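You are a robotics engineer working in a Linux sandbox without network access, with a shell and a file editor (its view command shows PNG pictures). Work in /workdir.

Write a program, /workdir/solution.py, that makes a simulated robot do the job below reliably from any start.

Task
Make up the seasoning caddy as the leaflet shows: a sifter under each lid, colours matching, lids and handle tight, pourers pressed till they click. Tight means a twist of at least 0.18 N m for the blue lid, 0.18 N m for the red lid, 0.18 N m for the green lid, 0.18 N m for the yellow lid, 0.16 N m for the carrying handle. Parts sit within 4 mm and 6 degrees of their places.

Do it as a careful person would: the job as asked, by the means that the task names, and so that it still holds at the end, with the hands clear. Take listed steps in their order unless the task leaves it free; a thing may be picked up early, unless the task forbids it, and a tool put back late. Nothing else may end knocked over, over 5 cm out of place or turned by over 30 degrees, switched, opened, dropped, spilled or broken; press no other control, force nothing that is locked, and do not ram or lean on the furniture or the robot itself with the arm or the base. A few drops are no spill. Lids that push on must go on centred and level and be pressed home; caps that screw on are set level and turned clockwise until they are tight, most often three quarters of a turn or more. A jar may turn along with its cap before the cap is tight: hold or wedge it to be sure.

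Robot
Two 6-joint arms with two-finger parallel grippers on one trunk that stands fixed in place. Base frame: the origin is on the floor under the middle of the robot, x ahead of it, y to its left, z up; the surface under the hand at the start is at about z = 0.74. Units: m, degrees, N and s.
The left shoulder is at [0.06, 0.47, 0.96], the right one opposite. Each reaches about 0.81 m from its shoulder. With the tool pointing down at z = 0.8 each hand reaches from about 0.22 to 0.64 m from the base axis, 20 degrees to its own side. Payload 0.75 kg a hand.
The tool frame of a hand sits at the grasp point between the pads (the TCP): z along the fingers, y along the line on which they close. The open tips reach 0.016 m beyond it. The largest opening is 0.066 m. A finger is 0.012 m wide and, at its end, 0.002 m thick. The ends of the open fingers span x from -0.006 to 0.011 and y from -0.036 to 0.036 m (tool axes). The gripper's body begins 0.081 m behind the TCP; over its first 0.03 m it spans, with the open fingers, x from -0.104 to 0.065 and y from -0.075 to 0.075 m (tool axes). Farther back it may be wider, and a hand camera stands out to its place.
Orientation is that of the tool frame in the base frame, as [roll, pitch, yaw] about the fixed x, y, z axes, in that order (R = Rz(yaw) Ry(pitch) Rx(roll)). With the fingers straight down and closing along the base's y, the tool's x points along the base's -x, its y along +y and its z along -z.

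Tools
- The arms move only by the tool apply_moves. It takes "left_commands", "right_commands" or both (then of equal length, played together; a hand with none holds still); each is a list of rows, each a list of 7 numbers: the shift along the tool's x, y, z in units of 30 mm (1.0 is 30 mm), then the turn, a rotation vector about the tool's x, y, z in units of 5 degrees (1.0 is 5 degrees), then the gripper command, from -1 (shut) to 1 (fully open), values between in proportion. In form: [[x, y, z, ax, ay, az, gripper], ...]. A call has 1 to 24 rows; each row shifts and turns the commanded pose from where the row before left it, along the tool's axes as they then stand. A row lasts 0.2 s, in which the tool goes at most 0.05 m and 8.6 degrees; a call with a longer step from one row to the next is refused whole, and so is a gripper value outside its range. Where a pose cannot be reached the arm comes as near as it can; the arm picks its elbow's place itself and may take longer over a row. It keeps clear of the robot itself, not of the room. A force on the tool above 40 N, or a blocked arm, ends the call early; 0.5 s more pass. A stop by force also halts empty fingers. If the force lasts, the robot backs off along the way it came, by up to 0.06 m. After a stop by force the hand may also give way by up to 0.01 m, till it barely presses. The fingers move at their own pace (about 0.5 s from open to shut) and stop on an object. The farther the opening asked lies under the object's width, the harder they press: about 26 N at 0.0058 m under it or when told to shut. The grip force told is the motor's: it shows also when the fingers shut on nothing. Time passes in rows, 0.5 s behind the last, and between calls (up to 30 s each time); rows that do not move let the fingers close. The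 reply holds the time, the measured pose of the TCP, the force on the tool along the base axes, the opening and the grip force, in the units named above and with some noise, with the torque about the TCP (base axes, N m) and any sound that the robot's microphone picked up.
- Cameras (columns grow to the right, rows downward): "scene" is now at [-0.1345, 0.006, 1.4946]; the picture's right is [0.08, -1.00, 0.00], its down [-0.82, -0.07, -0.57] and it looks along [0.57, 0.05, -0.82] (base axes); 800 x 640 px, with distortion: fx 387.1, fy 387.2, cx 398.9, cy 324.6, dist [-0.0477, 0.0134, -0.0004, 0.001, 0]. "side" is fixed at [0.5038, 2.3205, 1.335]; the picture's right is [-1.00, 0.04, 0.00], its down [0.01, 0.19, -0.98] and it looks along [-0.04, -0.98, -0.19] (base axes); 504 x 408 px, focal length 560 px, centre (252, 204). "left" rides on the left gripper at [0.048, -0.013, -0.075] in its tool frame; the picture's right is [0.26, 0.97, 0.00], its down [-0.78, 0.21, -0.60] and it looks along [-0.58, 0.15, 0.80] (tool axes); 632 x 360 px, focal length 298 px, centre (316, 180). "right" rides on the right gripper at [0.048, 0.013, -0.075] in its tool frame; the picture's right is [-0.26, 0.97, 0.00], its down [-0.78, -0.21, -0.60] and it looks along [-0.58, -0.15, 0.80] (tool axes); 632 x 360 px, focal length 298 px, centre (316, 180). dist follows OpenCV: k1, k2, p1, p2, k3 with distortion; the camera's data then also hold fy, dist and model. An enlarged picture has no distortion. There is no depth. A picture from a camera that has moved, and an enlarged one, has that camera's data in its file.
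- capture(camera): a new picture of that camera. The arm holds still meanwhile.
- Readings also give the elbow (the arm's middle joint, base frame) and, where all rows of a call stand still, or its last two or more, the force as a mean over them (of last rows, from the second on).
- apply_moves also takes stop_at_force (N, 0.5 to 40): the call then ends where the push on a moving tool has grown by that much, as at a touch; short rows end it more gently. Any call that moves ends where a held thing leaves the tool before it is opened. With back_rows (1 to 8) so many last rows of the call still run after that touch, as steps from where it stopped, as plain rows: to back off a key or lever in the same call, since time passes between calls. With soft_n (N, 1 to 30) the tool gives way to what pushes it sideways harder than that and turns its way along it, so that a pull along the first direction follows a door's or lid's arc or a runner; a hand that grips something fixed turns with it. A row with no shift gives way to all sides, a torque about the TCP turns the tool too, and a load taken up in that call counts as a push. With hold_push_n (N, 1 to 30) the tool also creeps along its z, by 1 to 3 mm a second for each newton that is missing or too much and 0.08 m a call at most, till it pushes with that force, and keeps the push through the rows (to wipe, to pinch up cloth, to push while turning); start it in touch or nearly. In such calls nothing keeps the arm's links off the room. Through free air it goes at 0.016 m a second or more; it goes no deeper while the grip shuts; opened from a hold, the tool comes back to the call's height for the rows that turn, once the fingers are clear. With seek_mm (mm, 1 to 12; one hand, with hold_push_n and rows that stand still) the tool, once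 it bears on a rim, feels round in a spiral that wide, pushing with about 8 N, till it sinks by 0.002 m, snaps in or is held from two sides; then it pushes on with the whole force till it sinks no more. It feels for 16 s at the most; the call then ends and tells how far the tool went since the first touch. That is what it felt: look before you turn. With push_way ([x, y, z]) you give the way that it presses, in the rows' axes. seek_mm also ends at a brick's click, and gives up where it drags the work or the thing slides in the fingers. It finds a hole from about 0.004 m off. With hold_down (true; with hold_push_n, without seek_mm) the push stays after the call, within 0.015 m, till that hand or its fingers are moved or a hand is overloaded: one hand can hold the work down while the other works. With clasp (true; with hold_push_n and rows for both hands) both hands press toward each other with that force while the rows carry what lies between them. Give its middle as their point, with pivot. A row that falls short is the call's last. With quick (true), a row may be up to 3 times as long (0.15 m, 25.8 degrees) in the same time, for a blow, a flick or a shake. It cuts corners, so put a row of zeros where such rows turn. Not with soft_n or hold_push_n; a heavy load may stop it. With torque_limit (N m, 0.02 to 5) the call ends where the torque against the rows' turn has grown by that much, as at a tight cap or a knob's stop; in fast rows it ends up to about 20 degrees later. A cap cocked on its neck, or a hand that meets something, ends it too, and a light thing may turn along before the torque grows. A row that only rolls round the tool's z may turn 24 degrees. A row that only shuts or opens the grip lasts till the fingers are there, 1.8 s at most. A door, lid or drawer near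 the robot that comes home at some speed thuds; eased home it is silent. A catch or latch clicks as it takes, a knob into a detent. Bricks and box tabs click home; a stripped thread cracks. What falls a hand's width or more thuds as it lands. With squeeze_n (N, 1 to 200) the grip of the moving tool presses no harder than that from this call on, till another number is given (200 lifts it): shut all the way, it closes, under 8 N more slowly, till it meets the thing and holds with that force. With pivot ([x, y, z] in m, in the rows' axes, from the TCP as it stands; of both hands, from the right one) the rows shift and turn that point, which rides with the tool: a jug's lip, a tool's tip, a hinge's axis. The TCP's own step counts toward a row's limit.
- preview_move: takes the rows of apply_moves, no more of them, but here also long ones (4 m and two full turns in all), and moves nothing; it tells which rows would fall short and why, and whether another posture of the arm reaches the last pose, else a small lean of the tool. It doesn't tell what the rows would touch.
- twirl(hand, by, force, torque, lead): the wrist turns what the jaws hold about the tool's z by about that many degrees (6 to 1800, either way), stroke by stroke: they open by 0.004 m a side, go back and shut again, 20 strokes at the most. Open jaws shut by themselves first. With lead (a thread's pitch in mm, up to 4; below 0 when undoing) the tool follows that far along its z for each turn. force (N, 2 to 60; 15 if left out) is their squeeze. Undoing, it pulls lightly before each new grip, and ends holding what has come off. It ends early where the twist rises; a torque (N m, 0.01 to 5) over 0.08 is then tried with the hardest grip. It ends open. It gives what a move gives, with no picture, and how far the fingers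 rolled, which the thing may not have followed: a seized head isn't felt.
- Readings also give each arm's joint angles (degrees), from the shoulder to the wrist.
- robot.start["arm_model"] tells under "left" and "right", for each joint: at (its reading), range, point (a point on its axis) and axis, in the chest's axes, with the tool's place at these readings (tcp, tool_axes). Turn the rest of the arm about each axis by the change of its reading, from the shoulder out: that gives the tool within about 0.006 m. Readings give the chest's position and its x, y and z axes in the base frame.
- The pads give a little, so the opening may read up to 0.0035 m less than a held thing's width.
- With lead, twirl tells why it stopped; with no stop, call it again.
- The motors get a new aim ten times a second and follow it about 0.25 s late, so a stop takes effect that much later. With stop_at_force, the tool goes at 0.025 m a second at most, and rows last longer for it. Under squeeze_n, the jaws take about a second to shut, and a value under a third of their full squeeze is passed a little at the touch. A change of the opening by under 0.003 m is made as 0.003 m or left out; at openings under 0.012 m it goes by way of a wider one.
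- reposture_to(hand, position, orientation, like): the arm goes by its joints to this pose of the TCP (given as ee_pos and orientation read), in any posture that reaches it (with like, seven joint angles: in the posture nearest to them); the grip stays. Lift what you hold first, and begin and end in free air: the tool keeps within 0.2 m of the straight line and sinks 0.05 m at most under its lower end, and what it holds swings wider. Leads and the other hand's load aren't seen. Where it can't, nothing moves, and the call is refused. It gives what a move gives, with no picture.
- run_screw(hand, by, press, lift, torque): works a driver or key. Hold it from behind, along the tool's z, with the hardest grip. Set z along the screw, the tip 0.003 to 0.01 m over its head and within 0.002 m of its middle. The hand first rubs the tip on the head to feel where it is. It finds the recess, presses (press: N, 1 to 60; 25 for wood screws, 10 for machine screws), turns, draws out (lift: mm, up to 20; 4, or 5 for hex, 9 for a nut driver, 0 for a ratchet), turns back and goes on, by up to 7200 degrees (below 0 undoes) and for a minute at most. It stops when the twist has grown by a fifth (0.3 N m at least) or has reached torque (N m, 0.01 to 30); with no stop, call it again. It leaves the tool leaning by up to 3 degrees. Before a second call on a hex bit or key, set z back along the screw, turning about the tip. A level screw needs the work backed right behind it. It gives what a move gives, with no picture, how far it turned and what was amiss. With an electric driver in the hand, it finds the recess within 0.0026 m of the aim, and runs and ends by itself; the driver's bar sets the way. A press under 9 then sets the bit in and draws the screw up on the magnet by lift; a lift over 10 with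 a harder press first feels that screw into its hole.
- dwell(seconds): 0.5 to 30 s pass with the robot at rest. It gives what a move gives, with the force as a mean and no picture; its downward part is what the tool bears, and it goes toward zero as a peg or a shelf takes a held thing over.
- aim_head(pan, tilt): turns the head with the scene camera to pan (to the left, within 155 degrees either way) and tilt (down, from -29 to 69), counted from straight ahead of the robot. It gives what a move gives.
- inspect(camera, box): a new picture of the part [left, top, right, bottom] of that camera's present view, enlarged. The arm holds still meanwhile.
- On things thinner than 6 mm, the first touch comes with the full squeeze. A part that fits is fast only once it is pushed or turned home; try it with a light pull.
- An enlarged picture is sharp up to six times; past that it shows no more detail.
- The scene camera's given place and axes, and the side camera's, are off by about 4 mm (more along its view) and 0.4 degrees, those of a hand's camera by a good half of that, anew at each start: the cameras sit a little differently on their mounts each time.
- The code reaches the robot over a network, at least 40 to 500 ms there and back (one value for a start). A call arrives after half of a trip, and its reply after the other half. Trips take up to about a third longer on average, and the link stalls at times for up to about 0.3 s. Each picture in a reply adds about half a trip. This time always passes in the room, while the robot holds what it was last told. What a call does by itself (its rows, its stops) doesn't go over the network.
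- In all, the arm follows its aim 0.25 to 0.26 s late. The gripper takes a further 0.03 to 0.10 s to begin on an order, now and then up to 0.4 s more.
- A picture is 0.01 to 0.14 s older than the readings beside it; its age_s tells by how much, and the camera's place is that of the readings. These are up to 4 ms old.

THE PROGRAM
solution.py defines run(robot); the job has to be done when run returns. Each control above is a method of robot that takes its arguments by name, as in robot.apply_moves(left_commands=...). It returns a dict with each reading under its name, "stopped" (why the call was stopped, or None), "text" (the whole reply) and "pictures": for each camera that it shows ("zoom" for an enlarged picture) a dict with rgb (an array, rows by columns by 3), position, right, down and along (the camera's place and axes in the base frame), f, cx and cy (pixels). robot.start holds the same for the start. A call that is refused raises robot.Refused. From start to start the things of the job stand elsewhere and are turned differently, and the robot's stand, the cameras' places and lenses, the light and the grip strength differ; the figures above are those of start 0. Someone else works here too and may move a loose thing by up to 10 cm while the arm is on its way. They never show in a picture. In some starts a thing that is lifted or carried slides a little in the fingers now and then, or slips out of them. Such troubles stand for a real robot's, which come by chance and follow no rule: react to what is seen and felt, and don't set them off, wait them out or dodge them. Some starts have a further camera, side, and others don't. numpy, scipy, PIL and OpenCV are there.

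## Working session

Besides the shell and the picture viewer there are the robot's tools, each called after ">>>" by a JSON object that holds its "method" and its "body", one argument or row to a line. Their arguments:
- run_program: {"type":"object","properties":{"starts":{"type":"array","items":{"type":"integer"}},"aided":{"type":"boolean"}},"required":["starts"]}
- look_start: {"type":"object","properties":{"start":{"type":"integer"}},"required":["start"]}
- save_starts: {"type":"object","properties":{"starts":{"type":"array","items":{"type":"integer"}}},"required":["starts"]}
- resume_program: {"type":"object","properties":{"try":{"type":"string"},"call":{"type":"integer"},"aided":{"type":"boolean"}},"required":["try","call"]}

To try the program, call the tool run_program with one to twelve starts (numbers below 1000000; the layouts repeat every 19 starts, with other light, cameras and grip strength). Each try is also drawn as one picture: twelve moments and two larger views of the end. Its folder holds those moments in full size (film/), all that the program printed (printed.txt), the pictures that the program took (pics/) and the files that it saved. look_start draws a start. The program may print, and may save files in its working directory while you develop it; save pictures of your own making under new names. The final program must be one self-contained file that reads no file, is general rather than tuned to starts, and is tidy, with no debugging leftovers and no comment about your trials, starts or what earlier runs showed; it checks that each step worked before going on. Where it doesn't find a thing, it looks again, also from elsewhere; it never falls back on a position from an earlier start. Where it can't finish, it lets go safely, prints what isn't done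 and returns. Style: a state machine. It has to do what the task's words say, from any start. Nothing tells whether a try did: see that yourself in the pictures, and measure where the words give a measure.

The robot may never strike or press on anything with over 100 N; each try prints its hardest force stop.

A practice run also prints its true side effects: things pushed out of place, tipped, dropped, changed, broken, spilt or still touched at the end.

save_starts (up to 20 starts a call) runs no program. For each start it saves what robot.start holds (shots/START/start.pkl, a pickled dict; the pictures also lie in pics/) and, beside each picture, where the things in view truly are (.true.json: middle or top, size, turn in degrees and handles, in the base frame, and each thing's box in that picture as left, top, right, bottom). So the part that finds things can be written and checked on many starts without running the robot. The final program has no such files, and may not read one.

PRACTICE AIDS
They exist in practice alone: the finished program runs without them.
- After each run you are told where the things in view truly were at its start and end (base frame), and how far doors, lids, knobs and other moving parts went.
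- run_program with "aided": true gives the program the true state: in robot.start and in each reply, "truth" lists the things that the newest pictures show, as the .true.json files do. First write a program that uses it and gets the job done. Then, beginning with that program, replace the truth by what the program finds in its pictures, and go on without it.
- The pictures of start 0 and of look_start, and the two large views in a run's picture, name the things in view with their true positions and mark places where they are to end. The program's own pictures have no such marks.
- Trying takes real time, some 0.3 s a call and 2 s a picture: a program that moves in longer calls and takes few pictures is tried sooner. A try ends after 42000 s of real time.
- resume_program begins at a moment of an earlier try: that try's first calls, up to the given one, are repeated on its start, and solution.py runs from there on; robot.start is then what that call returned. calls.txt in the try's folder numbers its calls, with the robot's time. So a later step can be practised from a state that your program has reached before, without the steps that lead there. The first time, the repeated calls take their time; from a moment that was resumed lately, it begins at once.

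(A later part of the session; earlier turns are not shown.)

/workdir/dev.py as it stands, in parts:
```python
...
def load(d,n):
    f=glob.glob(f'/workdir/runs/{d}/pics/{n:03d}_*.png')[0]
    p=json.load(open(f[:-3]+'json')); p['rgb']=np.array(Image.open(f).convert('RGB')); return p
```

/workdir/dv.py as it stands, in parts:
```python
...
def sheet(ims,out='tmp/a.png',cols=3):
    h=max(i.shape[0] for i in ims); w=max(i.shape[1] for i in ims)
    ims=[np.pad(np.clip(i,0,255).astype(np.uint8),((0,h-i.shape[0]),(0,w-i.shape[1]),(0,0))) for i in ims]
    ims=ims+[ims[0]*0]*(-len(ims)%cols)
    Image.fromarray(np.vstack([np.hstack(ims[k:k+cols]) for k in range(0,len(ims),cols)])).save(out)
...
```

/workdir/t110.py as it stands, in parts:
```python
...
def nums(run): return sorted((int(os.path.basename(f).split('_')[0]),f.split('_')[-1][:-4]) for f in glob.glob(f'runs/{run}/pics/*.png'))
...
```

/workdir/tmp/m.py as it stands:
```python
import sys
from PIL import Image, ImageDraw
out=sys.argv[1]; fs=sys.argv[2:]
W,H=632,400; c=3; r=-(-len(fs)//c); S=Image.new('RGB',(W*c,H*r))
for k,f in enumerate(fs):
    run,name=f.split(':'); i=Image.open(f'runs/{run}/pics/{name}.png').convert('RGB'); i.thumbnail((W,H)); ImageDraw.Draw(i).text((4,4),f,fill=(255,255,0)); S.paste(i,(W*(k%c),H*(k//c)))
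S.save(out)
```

```bash
cd /workdir; ls runs/069_start97/pics | grep png | sort -n | awk -F_ '$1>1000' | tr '\n' ' '; echo; echo; ls runs/069_start109/pics | grep png | sort -n | awk -F_ '$1>260' | tr '\n' ' '
```

```text
1010_left.png 1014_zoom.png 1015_zoom.png 1018_left.png 1028_left.png 1030_left.png 1037_left.png 1040_left.png 1042_left.png 1044_left.png 1048_left.png 1051_left.png 1053_left.png 1058_left.png 1061_left.png 1063_left.png 1068_left.png 1072_left.png 1074_left.png 1079_left.png 1082_left.png 1084_left.png 1086_left.png 1092_left.png 1110_zoom.png 1111_zoom.png 1114_left.png 1123_left.png 1125_left.png 1130_left.png 1134_left.png 1138_zoom.png 1139_zoom.png 1142_right.png 1153_right.png 1155_right.png 1161_right.png 1165_right.png 1171_left.png 1288_left.png 

263_right.png 265_right.png 272_right.png 277_right.png 281_zoom.png 282_zoom.png 284_right.png 292_right.png 294_right.png 299_right.png 302_right.png 304_right.png 311_right.png 314_right.png 317_right.png 319_right.png 325_right.png 328_right.png 331_right.png 336_right.png 340_right.png 346_left.png 353_right.png 363_zoom.png 364_zoom.png 365_zoom.png 368_left.png 373_zoom.png 374_zoom.png 377_right.png 380_right.png 389_right.png 391_right.png 398_right.png 402_right.png 407_zoom.png 408_zoom.png 411_right.png 428_right.png 439_zoom.png 440_zoom.png 443_right.png 459_right.png 469_zoom.png 470_zoom.png 473_right.png 481_zoom.png 482_zoom.png 483_zoom.png 486_left.png 490_zoom.png 491_zoom.png 495_right.png 498_right.png 505_right.png 516_zoom.png 517_zoom.png 519_right.png 527_zoom.png 528_zoom.png 529_zoom.png 530_zoom.png 531_zoom.png 532_zoom.png 536_left.png 540_zoom.png 541_zoom.png 544_left.png 552_zoom.png 553_zoom.png 554_zoom.png 555_zoom.png 557_zoom.png 558_zoom.png 561_left.png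 565_zoom.png 566_zoom.png 569_right.png 577_zoom.png 578_zoom.png 579_zoom.png 580_zoom.png 581_zoom.png 582_zoom.png 585_left.png 590_zoom.png 591_zoom.png 594_left.png 602_zoom.png 603_zoom.png 604_zoom.png 605_zoom.png 606_zoom.png 607_zoom.png 611_left.png 615_zoom.png 616_zoom.png 619_left.png 621_left.png 636_zoom.png 637_zoom.png 638_zoom.png 639_zoom.png 640_zoom.png 641_zoom.png 644_left.png 648_zoom.png 649_zoom.png 651_left.png 655_zoom.png 656_zoom.png 657_zoom.png 659_right.png 667_zoom.png 668_zoom.png 669_zoom.png 673_left.png 675_left.png 677_left.png 679_left.png 681_left.png 683_left.png 685_left.png 687_left.png 693_right.png 695_right.png 697_right.png 699_right.png 701_right.png 703_right.png 705_right.png 707_right.png 713_zoom.png 714_zoom.png 715_zoom.png 716_zoom.png 717_zoom.png 718_zoom.png 721_left.png 725_zoom.png 726_zoom.png 728_right.png 737_zoom.png 738_zoom.png 739_zoom.png 740_zoom.png 741_zoom.png 742_zoom.png 745_left.png 749_zoom.png 750_zoom.png 753_left.png 755_left.png 
```

```bash
cd /workdir && cat src/50_hand.py
```

```text
# ---------------------------------------------------------------- hands

def box(xs, ys, zs, step=0.012):
    """Points that fill the faces of a box."""
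    axes = [np.linspace(a, b, int(np.ceil((b - a) / step)) + 1) for a, b in (xs, ys, zs)]
    points = np.array(list(itertools.product(*axes)))
    return points[np.any((points == points.min(0)) | (points == points.max(0)), 1)]


TIP = 0.016
FINGER_X = 0.0025
# A finger's sections from its tip up: height over the tip, half its width, and where its two faces lie.
FINGER = np.array([[0.0, 0.0052, 0.0, 0.002], [0.052, 0.0215, 0.0045, 0.019], [0.063, 0.031, 0.0055, 0.023],
                   [0.095, 0.024, 0.008, 0.023]])
BODY = np.vstack([box((-0.024, 0.024), (-0.076, 0.076), (-0.104, -0.077)),
                  box((-0.035, 0.03), (-0.032, 0.032), (-0.23, -0.104)),
                  box((-0.037, 0.027), (-0.024, 0.024), (-0.014, 0.014)) @ rot_y(-27 * DEG) + [-0.072, 0, -0.126],
                  box((0.024, 0.066), (-0.026, 0.026), (-0.097, -0.071))])
# How far the parts that sit less firmly in the fingers are apt to slide along and across their axes, and to turn.
SLIDES = {"pourer": (0.004, 0.003, 4 * DEG), "handle": (0.004, 0.003, 4 * DEG), "lid": (0.004, 0.0012, 10 * DEG)}


def finger_points(opening, side):
    """Points on the edges and faces of one finger, in the tool frame."""
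    heights = np.r_[np.arange(0, 0.03, 0.003), np.arange(0.03, FINGER[-1, 0], 0.008)]
    half, *faces = (np.interp(heights, FINGER[:, 0], FINGER[:, k]) for k in (1, 2, 3))
    return np.vstack([np.stack([FINGER_X + x * half, side * (opening / 2 + face), TIP - heights], 1)
                      for x in (-1, 0, 1) for face in faces])


@functools.cache
def fingers(opening):
    return np.vstack([finger_points(opening, 1), finger_points(opening, -1)])


class Hand(Arm):
    """An arm with its camera."""

    def __init__(self, robot, name):
        super().__init__(robot, name)
        self.gain = None
        self.sightings = []
        self.held = self.grasp = None
        self.mishaps = []
        self.picture_offset = self.pose_in(robot.start["pictures"][name])[0] - chain(self.q)[0]
        self.rest = self.solve(np.array([0.22, -0.66 * self.side, 1.05]), hand_axes(-50 * DEG * self.side))

    def body(self, q):
        """Points on the gripper's body and under the forearm, at these joint readings."""
        p, R = self.pose(q)
        joints = self.shoulder + chain(q)[2]
        return np.vstack([p + BODY @ R.T, np.linspace(joints[2], p - TOOL * R[:, 2], 20) - 0.05 * UP])

    def points(self, q, opening):
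        """Points on the whole hand and on what it holds."""
        p, R = self.pose(q)
        load = self.held.rings(0.012).reshape(-1, 3) if self.held else np.zeros((0, 3))
        return np.vstack([self.body(q), p + np.vstack([fingers(opening), load]) @ R.T])

    # -- camera

    def pose_in(self, picture):
        """The tool's pose from the shoulder, as the motors told it when the picture was taken."""
        view = View(picture)
        R = view.R @ self.lens_axes.T
        return view.p - R @ self.lens - self.shoulder, R

    def look(self):
        picture = self.robot.capture(camera=self.name)["pictures"][self.name]
        p, R = self.pose_in(picture)
        q = inverse(p - self.picture_offset, R, self.q)
        self.q = self.q if q is None else q
        if self.gain is None:
            self.gain = ROOM_GREY / np.percentile(picture["rgb"].reshape(-1, 3), 60, axis=0)
        view = View(picture, self.camera(), self.gain)
        self.hide_fingers(view)
        return view

    def hide_fingers(self, view):
        p, R = self.pose()
        for side in (1, -1):
            points = finger_points(self.width + 0.002, side)
            view.hide(p + points[points[:, 2] > -0.03] @ R.T, 2)
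            view.hide(p + points[(points[:, 2] < -0.02) & (points[:, 2] > -0.06)] @ R.T, 2)

    def hide_in(self, view):
        p, R = self.pose()
        self.hide_fingers(view)
        view.hide(p + BODY[BODY[:, 2] > -0.15] @ R.T, 4)

    def frames(self, q, point):
        """Whether a point lies well inside the camera's picture at these joint readings."""
        place, axes = self.camera(q)
        ray = (point - place) @ axes
        return bool(np.all(np.abs(ray[:2]) < ray[2] * np.array([0.8, 0.45])))

    def sighting_poses(self, caddy, count):
        """Joint readings from which the camera sees the caddy, as unlike one another as can be."""
        random = np.random.default_rng(0)
        corners = caddy.place(np.array([[x, y, 0] for x in (-0.11, 0.11) for y in (-0.05, 0.05)]))
        lens, axes = self.mount()
        body = BODY[::7]
        toward = bearing(caddy.p - self.shoulder)
        options = []
        for _ in range(6000):
            way, tilt, roll = random.uniform([-1.5, -10 * DEG, -1.6], [1.5, 35 * DEG, 1.6])
            R = hand_axes(toward + way, tilt) @ rot_z(roll)
            sight = unit((R @ axes) @ [*random.uniform([-0.35, -0.25], [0.35, 0.1]), 1])
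            p = caddy.p - random.uniform(0.24, 0.42) * sight - R @ lens
            points = p + body @ R.T
            if p[2] < 0.92 or p[2] > 1.08 or p[0] < 0.25 or points[:, 0].max() > caddy.p[0] + 0.08:
                continue
            q = self.solve(p, R, margin=8 * DEG)
            if q is not None and abs(q[3]) < 60 * DEG:
                def rays(c):
                    place, turn = self.camera(q, c)
                    return (unit(corners - place) @ turn).ravel()
                c = self.calibration
                options.append((q, np.stack([rays(c + step) - rays(c) for step in np.diag(CALIBRATION_SPREAD)], 1)))
                if len(options) == 120:
                    break
        info, chosen = 1e-6 * np.eye(len(CALIBRATION_SPREAD)), []
        for _ in range(min(count, len(options))):
            q, J = options.pop(int(np.argmax([np.linalg.slogdet(info + J.T @ J)[1] for _, J in options])))
            info += J.T @ J
            chosen.append(q)
        tour = [self.q]
        while chosen:
            tour.append(chosen.pop(int(np.argmin([np.abs(q - tour[-1]).max() for q in chosen]))))
        return tour[1:]

    def sight(self, caddy):
        """Adds a view of the caddy, whose place is known, to the calibration. False if it is not made out."""
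        view = self.look()
        for _ in range(1 if self.sightings else 2):
            seen = search_caddy(view, caddy.p, 0.08, caddy.yaw + np.arange(-12, 13, 2) * DEG)
            if not self.sightings:
                self.gain = BAMBOO / seen.colour(view)
                view.rgb = view.raw * np.float32(self.gain)
        view = view.moved(np.r_[0, 0, caddy.yaw - seen.yaw, caddy.p - seen.p], seen.p)
        view, edges, share = register(view, caddy)
        if share < 0.75 or len(edges[0]) < 120:
            return False
        self.sightings.append((self.q, view, edges))
        self.refit()
        return True

    def calibrate(self, caddy):
        """Looks at the caddy, whose place is known, from several poses, and goes back to rest."""
        self.sightings = []
        for q in self.sighting_poses(caddy, 8):
            self.swing(q)
            self.sight(caddy)
        self.swing(self.rest)
        if len(self.sightings) < 6 or self.refit() > 0.6:
            raise Trouble(f"the {self.name} hand's views of the caddy do not agree")
        self.gain = BAMBOO / np.median([caddy.colour(view) for _, view, _ in self.sightings], 0)
        self.sightings = []

    def refit(self):
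        """Fits the calibration to all sightings. Returns the scatter that is left, in pixels."""
        def residual(c):
            data = []
            for q, view, edges in self.sightings:
                view.p, view.R = self.camera(q, c)
                data.append(misfit(view, *edges))
            return np.concatenate(data), 3 * c / CALIBRATION_SPREAD
        self.calibration = gauss_newton(residual, self.calibration, 3)
        return residual(self.calibration)[0].std()

    # -- moves

    def run(self, qs, **options):
        """Follows these joint readings to their end."""
        if qs is None:
            raise Trouble(f"the {self.name} hand cannot reach")
        stopped = qs and self.follow(qs, **options)
        if stopped:
            raise Trouble(f"the {self.name} hand was stopped: {stopped}")

    def move(self, p, R=None, step=0.03, **options):
        qs = self.line(p, R, step)
        self.run(qs and [self.sparing_waist(q, self.working_point(self.pose(q))) for q in qs], **options)

    def settle(self, p, R):
        """Moves to a pose near by, and again while the joints come to rest too far from it."""
        for slack in (1.0, 1.2, 1.5, 2.0, 2.0):
            self.move(p, R, step=0.012)
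            off = self.working_point(self.pose()) - self.working_point((p, R))
            if norm(off[:2]) < 0.0008 * slack and abs(off[2]) < 0.0015 * slack:
                break

    def working_point(self, pose):
        return self.carried(pose).p if self.held else pose[0]

    def parked(self):
        return np.abs(self.q - self.rest).max() < 5 * DEG

    def rise(self, height):
        """Goes straight up by this height, or as much of it as the arm reaches."""
        for share in (1.0, 0.75, 0.5, 0.25):
            qs = self.line(self.pose()[0] + share * height * UP)
            if qs:
                return self.run(qs)

    def ease(self):
        """Stops pushing and twisting, where it stands."""
        self.follow([self.q], free=False)

    def close_on(self, width, **options):
        """Shuts the fingers, and checks that they have met something of this width."""
        self.grip(0.0, **options)
        if not width - 0.0045 < self.width < width + 0.002:
            raise Trouble(f"the {self.name} fingers stopped at {1000 * self.width:.1f} mm, not {1000 * width:.1f}")

    def release(self, opening):
        self.held = None
        self.grip(opening)

    def twist(self):
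        """The clockwise torque that the wrist's roll puts on an upright axis, the joint's friction included."""
        axis = self.pose()[1][:, 2]
        return self.torque @ axis / axis[2]

    def stroke(self, run, cap, push, limit):
        """Goes back to the first of a run of stances, grips a cap, turns it through them and lets go.

        With a limit, it turns by some 20 degrees at a time, till the twist has twice been over that.
        Returns how often it was.
        """
        grasp = run[0].grasp
        qs = self.path([(grasp_point(cap, grasp, stance.R), stance.R) for stance in run], run[0].q)
        self.run(qs and qs[:np.argmin(norm(qs - self.q))][::-1])
        self.settle(*self.pose(qs[0]))
        self.close_on(width_at(cap, grasp.height))
        over = 0
        for rows in np.array_split(qs[1:], max(1, round(swept(run) / (20 * DEG))) if limit else 1):
            self.run(list(rows), force=-push * UP, free=False)
            over += bool(limit and self.twist() > limit)
            if over == 2:
                break
        self.ease()
        self.release(run[0].opening)
        return over

    def withdraw(self):
        """Stops pushing, lets go of all but a part that it carries, and rises."""
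        self.ease()
        if not self.held and self.opening < self.width + 0.002:
            self.grip(min(self.width + 0.012, OPEN))
        self.rise(0.05 if self.held else 0.08)

    # -- what it holds

    def take(self, part, grasp):
        """Closes the fingers on a part; they draw it to the middle between them."""
        self.close_on(width_at(part, grasp.height))
        held = part.into(*self.pose())
        self.held = held.posed(held.at(grasp.height) * [1, 0, 1], held.axis * [1, 0, 1], grasp.height)
        self.grasp = grasp

    def carried(self, pose=None):
        """The held part, where it is with the tool at this pose."""
        return self.held.out_of(*(pose or self.pose()))

    def has_load(self):
        return self.width > width_at(self.held, self.grasp.height) - 0.008

    def check_load(self):
        if not self.has_load():
            raise Trouble(f"the {self.held} has left the {self.name} hand")

    def see_load(self, view):
        """Finds out from a view how the held part now lies in the fingers. False if it has slid or turned in them."""
        self.check_load()
        (p, R), last, height = self.pose(), self.carried(), self.grasp.height
        across = np.cross(last.axis, R[:, 1])
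        spread = SLIDES.get(last.kind, (0.004, 0.0012, 2 * DEG))
        lean = R * [DEG, min(spread[2] - DEG, 3 * DEG), DEG]

        def toll(shifts, turn):
            """How much plainer the part must show for such a slide to be believed."""
            off = np.hypot(np.hypot(shifts @ last.axis / spread[0], shifts @ across / spread[1]), turn / spread[2])
            return 0.02 * off + 0.08 * np.clip(off - 0.4, 0, 0.6)

        def fitted(start):
            return fit_part(view, start, R * [0.0015, 0.0007, 0.0015], lean, (0.002, 0.001, 0.001))

        shifts = level_grid((-0.018, -0.009), (0.0091, 0.0091), 0, 0.0015).reshape(-1, 3) @ [last.axis, across, 0 * UP]
        turns = np.arange(-30, 31, 3) * DEG
        poses = [last.turned(rot(turn * R[:, 1]), height) for turn in turns]
        scores = np.array([pose.contrast(view, shifts, 0.0012, 2) - toll(shifts, turn)
                           for pose, turn in zip(poses, turns)])
        starts = [last]
        for _ in range(4):
            k, j = np.unravel_index(scores.argmax(), scores.shape)
            starts.append(poses[k].shifted(shifts[j]))
            scores[np.ix_(np.abs(turns - turns[k]) < 4 * DEG, norm(shifts - shifts[j]) < 0.003)] = -1
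        part = max(map(fitted, starts), key=lambda fit: fit.clarity(view) - toll(fit.at(height) - last.at(height),
                                                                                 angle_between(fit.axis, last.axis)))
        if part.kind == "handle":
            # Its long shaft may also sway toward one of the fingers.
            sways = {sway: part.turned(rot(sway * across), height) for sway in np.arange(-8, 8.1, 0.5) * DEG}
            part = fitted(sways[max(sways, key=lambda sway: sways[sway].plainness(view) - 0.3 * abs(sway))])
        if part.clarity(view) < FAINT:
            raise Trouble(f"the {self.held} is not made out in the {self.name} hand")
        self.held = part.into(p, R)
        return norm(part.at(height) - last.at(height)) < 0.004 and angle_between(part.axis, last.axis) < 4 * DEG

    def placing(self, foot, near, axis=UP):
        """The tool pose nearest to the axes `near` that puts the held part's foot there, along this axis."""
        R = between(near @ self.held.axis, axis) @ near
        return foot - R @ self.held.p, R
```

```bash
cd /workdir && python3 tmp/m.py tmp/b.png $(for n in 1015_zoom 1018_left 1028_left 1030_left 1037_left 1040_left 1044_left 1048_left 1058_left 1079_left 1092_left 1111_zoom; do echo 069_start97:$n; done)
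```

```text
(no output)
```

View /workdir/tmp/b.png

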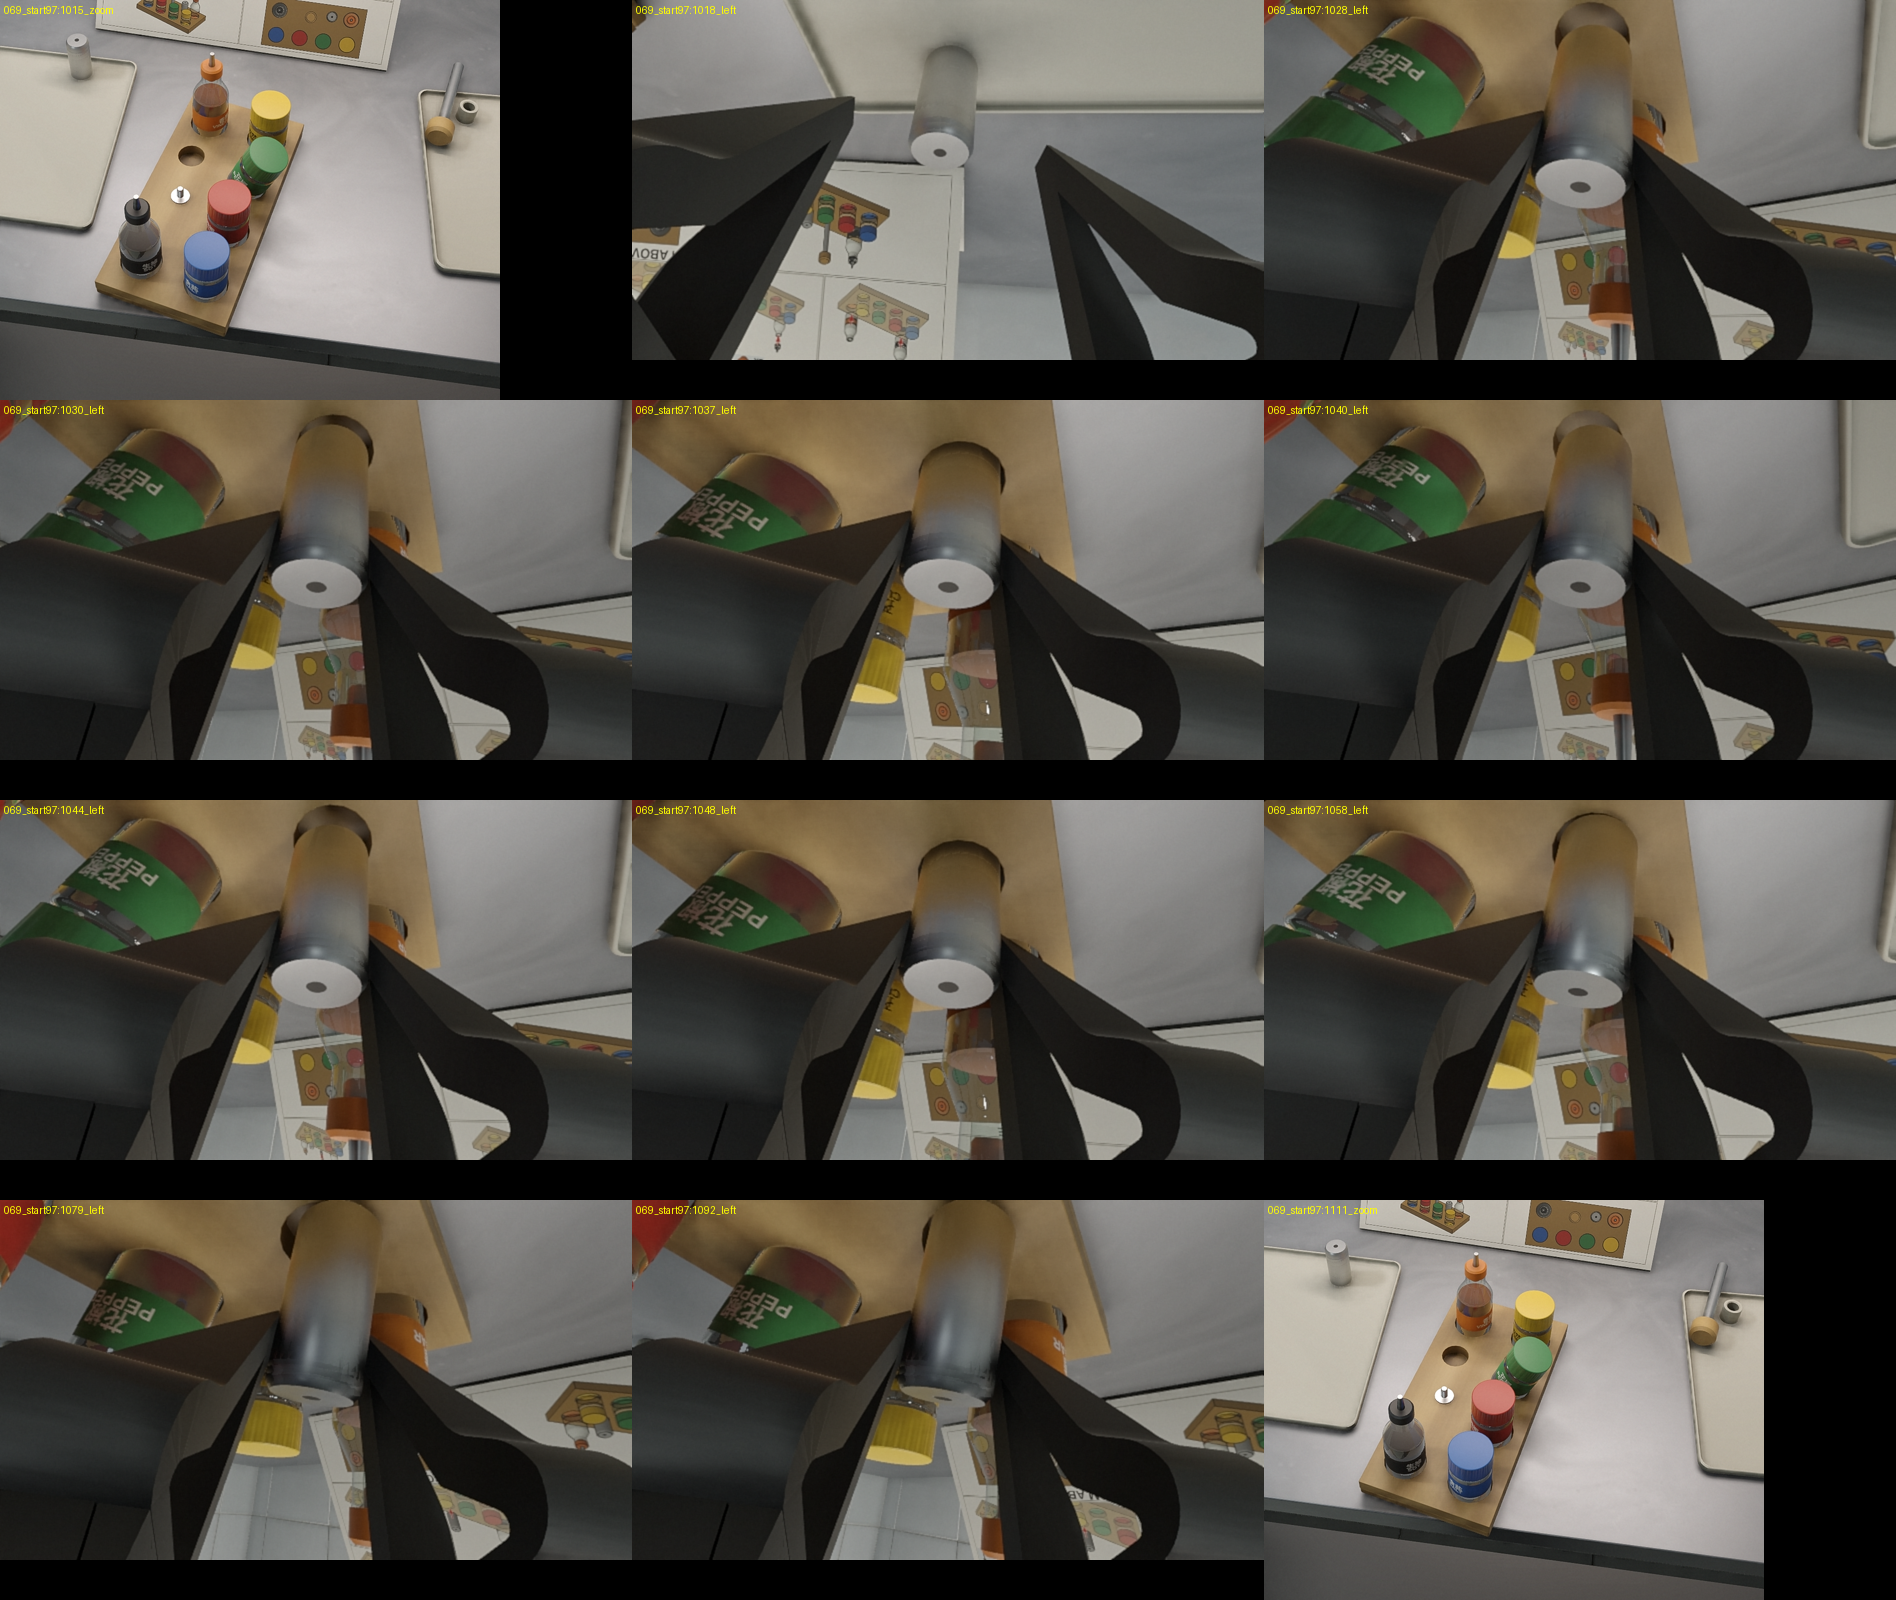

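```bash
cd /workdir; ls runs/069_start97/pics | grep png | sort -n | awk -F_ '$1>560 && $1<1016' | tr '\n' ' '; python3 - <<'E'
from t110 import *
run='069_start97'; N=nums(run); z=[n for (n,k),(m,j) in zip(N,N[1:]) if k=='zoom' and j!='zoom' and 560<n<1016]
ims=[]
for n in z:
    im=load(run,n)['rgb']; h,w=im.shape[:2]; im=np.ascontiguousarray(cv2.resize(im[int(.1*h):int(.9*h),int(.15*w):int(.7*w)],(330,384))); cv2.putText(im,str(n),(5,20),0,.6,(255,255,0),2); ims.append(im)
sheet(ims,'tmp/b.png',4)
E
```

```text
564_left.png 591_right.png 595_zoom.png 596_zoom.png 599_right.png 607_right.png 609_right.png 615_right.png 619_right.png 625_left.png 666_left.png 672_right.png 681_left.png 709_right.png 714_zoom.png 715_zoom.png 717_right.png 724_right.png 726_right.png 734_right.png 737_right.png 739_right.png 744_right.png 748_right.png 754_left.png 827_left.png 834_right.png 842_left.png 872_right.png 876_zoom.png 877_zoom.png 880_left.png 889_left.png 891_left.png 897_left.png 901_left.png 905_zoom.png 906_zoom.png 908_left.png 915_left.png 917_left.png 922_left.png 926_left.png 930_zoom.png 931_zoom.png 934_left.png 943_left.png 945_left.png 951_left.png 955_left.png 958_left.png 969_left.png 973_zoom.png 974_zoom.png 977_left.png 986_left.png 989_left.png 994_left.png 998_left.png 1000_left.png 1010_left.png 1014_zoom.png 1015_zoom.png 
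```

View /workdir/tmp/b.png

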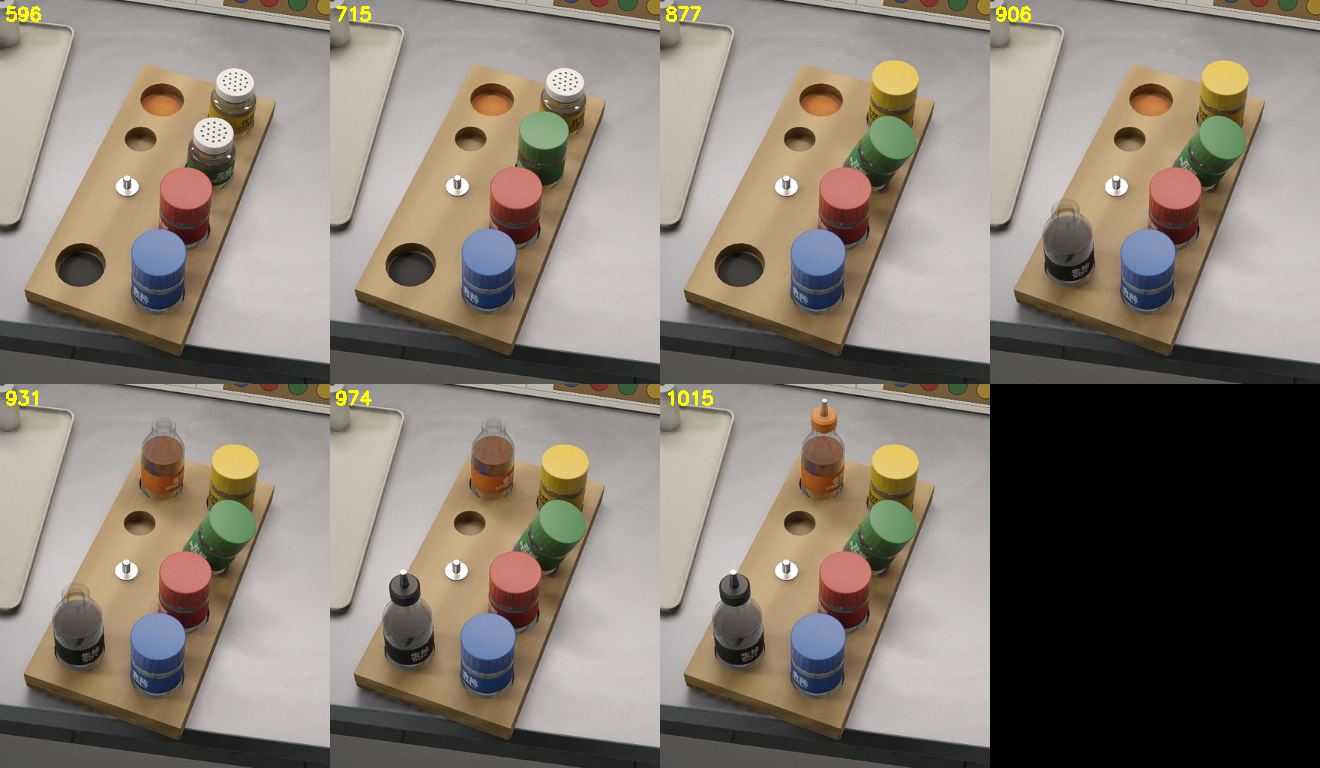

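```bash
cd /workdir && python3 tmp/m.py tmp/b.png $(for n in 734_right 748_right 754_left 827_left 834_right 842_left 872_right; do echo 069_start97:$n; done); sed -n 190,300p src/60_plan.py
```

```text
def sweeps(hand, relief, part, grasp, step):
    """Runs of stances in which a hand turns an upright part clockwise, by a step from each to the next."""
    runs = []
    for spin in np.arange(0, -4 * np.pi, -step):
        last = runs[-1][-1].q if runs and runs[-1] else WRIST_DOWN
        stance = stance_at(hand, relief, part, grasp, grasp_axes(part, grasp, spin), 0.025, last)
        if stance and runs and (not runs[-1] or np.abs(stance.q - last).max() < 3 * step):
            runs[-1].append(stance)
        else:
            runs.append([])
    return [run for run in runs if len(run) > 1]


def swept(run):
    """The angle through which a run of stances turns."""
    return sum(norm(rot_vector(b.R @ a.R.T)) for a, b in itertools.pairwise(run))


def plan_stroke(hands, relief, part):
    """The longest easy run of stances that turns a part clockwise; or None."""
    best = (0.0, None)
    for hand, grasp in itertools.product(hands, grasps(TURNS[part.kind])):
        for run in sweeps(hand, relief, part, grasp, 7.5 * DEG):
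            worth = (len(run) - 1) / (4 + np.mean([stance.cost for stance in run]))
            best = max(best, (worth, run), key=lambda option: option[0])
    return best[1]


def gap_between(a, b, opening_a, opening_b):
    """The least distance between two hands in these stances."""
    first, second = (s.hand.points(s.q, opening) for s, opening in ((a, opening_a), (b, opening_b)))
    return cKDTree(first).query(second, distance_upper_bound=0.05)[0].min()


def plan_tightening(hands, relief, jar, lid):
    """A stance that holds a jar, a short run of stances in which the other hand turns its lid, and the cost."""
    best = (np.inf, None, None)
    width = 2 * jar.radius
    for holder, turner in itertools.permutations(hands):
        holds = [stance for grasp in grasps(JAR_HOLD)
                 for stance in stances(holder, relief, jar, grasp, 0.055, 4 * DEG)[:8]]
        runs = [run[k:k + 5] for grasp in grasps(TIGHTEN) if holds
                for run in sweeps(turner, relief, lid, grasp, 5 * DEG) for k in range(len(run) - 4)]
        runs = {(run[0].grasp, round(run[0].q[5], 3)): run for run in runs}.values()
        pairs = [(hold.cost + awkwardness(JAR_HOLD, hold.grasp) + awkwardness(TIGHTEN, run[0].grasp)
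                  + np.mean([stance.cost for stance in run]), hold, run) for hold in holds for run in runs]
        for cost, hold, run in sorted(pairs, key=lambda pair: pair[0]):
            if cost >= best[0]:
                break
            if unit(hold.R[:2, 2]) @ unit(run[2].R[:2, 2]) < -0.7:
                gap = min(gap_between(hold, stance, width, stance.opening) for stance in run[::2])
                cost += 400 * max(0.015 - gap, 0) if gap > 0.0065 else np.inf
                best = min(best, (cost, hold, run), key=lambda option: option[0])
    return best if best[1] else None


def raised(hand, q, z):
    """Joint readings with the TCP lifted to this height, drawn toward the shoulder as far as that needs."""
    p, R = hand.pose(q)
    outward = heading(q[0])
    options = (hand.solve(at_height(p, z) - back * outward, R, q) for back in np.arange(0, 0.2, 0.005))
    return q if z <= p[2] else next((found for found in options if found is not None), None)


def viewpoint(relief, stance, point, height):
    """Joint readings at least this high over a stance from which the camera sees a point well; or None.

    If need be, the hand leans less than in the stance, and is drawn back toward the shoulder.
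    """
    hand, lean = stance.hand, rot_vector(between(-UP, stance.R[:, 2]))
    heights = height + np.arange(0, 0.12, 0.012)
    for back, less, z, share in itertools.product((0, 0.015, 0.03, 0.05), (0, 0.4, 0.8), heights, (1.0, 0.6, 0.0)):
        p, R = stance.p + z * UP, rot(-less * lean) @ stance.R
        # The point is to show midway between the fingers, and not beyond their tips.
        x, y, _ = (point - p) @ R
        shift = np.linalg.lstsq(R[:2, :2].T, [share * max(x + 0.008, 0), y], rcond=0.2)[0]
        q = hand.solve(p + np.r_[shift, 0] - back * heading(stance.q[0]), R, stance.q)
        if q is not None and hand.frames(q, point) and relief.clears(hand.points(q, OPEN), 0.008, 0.008):
            return q
    return None


def plan_lookouts(world, hand, aside):
    """Spots all over a hand's half of the table, each with joint readings from which its camera sees it aslant.

    As far as the arm allows, the line of sight is turned by the angle aside from the way to the spot.
    """
    relief, (lens, axes) = Relief(world), hand.mount()
    for y, x in itertools.product(-hand.side * np.array([0.0, 0.2, 0.4, 0.6]), (0.32, 0.56)):
        spot = np.array([x, y + world.caddy.p[1] / 2, TABLE])
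        for way, tilt in itertools.product(aside + np.array([0, -40, 40, -80, 80, -120, 120]) * DEG, (10 * DEG, 0)):
            R = hand_axes(bearing(spot - hand.shoulder) + way, tilt)
            q = hand.solve(spot - 0.34 * R @ axes @ unit([0, -0.15, 1]) - R @ lens, R, margin=5 * DEG)
            if q is not None and relief.clears(hand.points(q, OPEN), 0.03, 0.03):
                yield spot, q
                break


def plan_route(hand, relief, start, end, opening, others):
    """Joint readings to pass, up, across and down, clear of things and of the other hand's points; or None."""
    tree = cKDTree(others)

    def gap(points):
        return tree.query(points, distance_upper_bound=0.05)[0].min()

    def passable(a, b, margin, above, least_gap, tilt):
        count = int(max(norm(hand.pose(a)[0] - hand.pose(b)[0]) / 0.012, np.abs(a - b).max() / (5 * DEG))) + 2
        for q in np.linspace(a, b, count)[1:-1]:
            points = hand.points(q, opening)
            if not relief.clears(points, margin, above) or gap(points) < least_gap:
                return False
```

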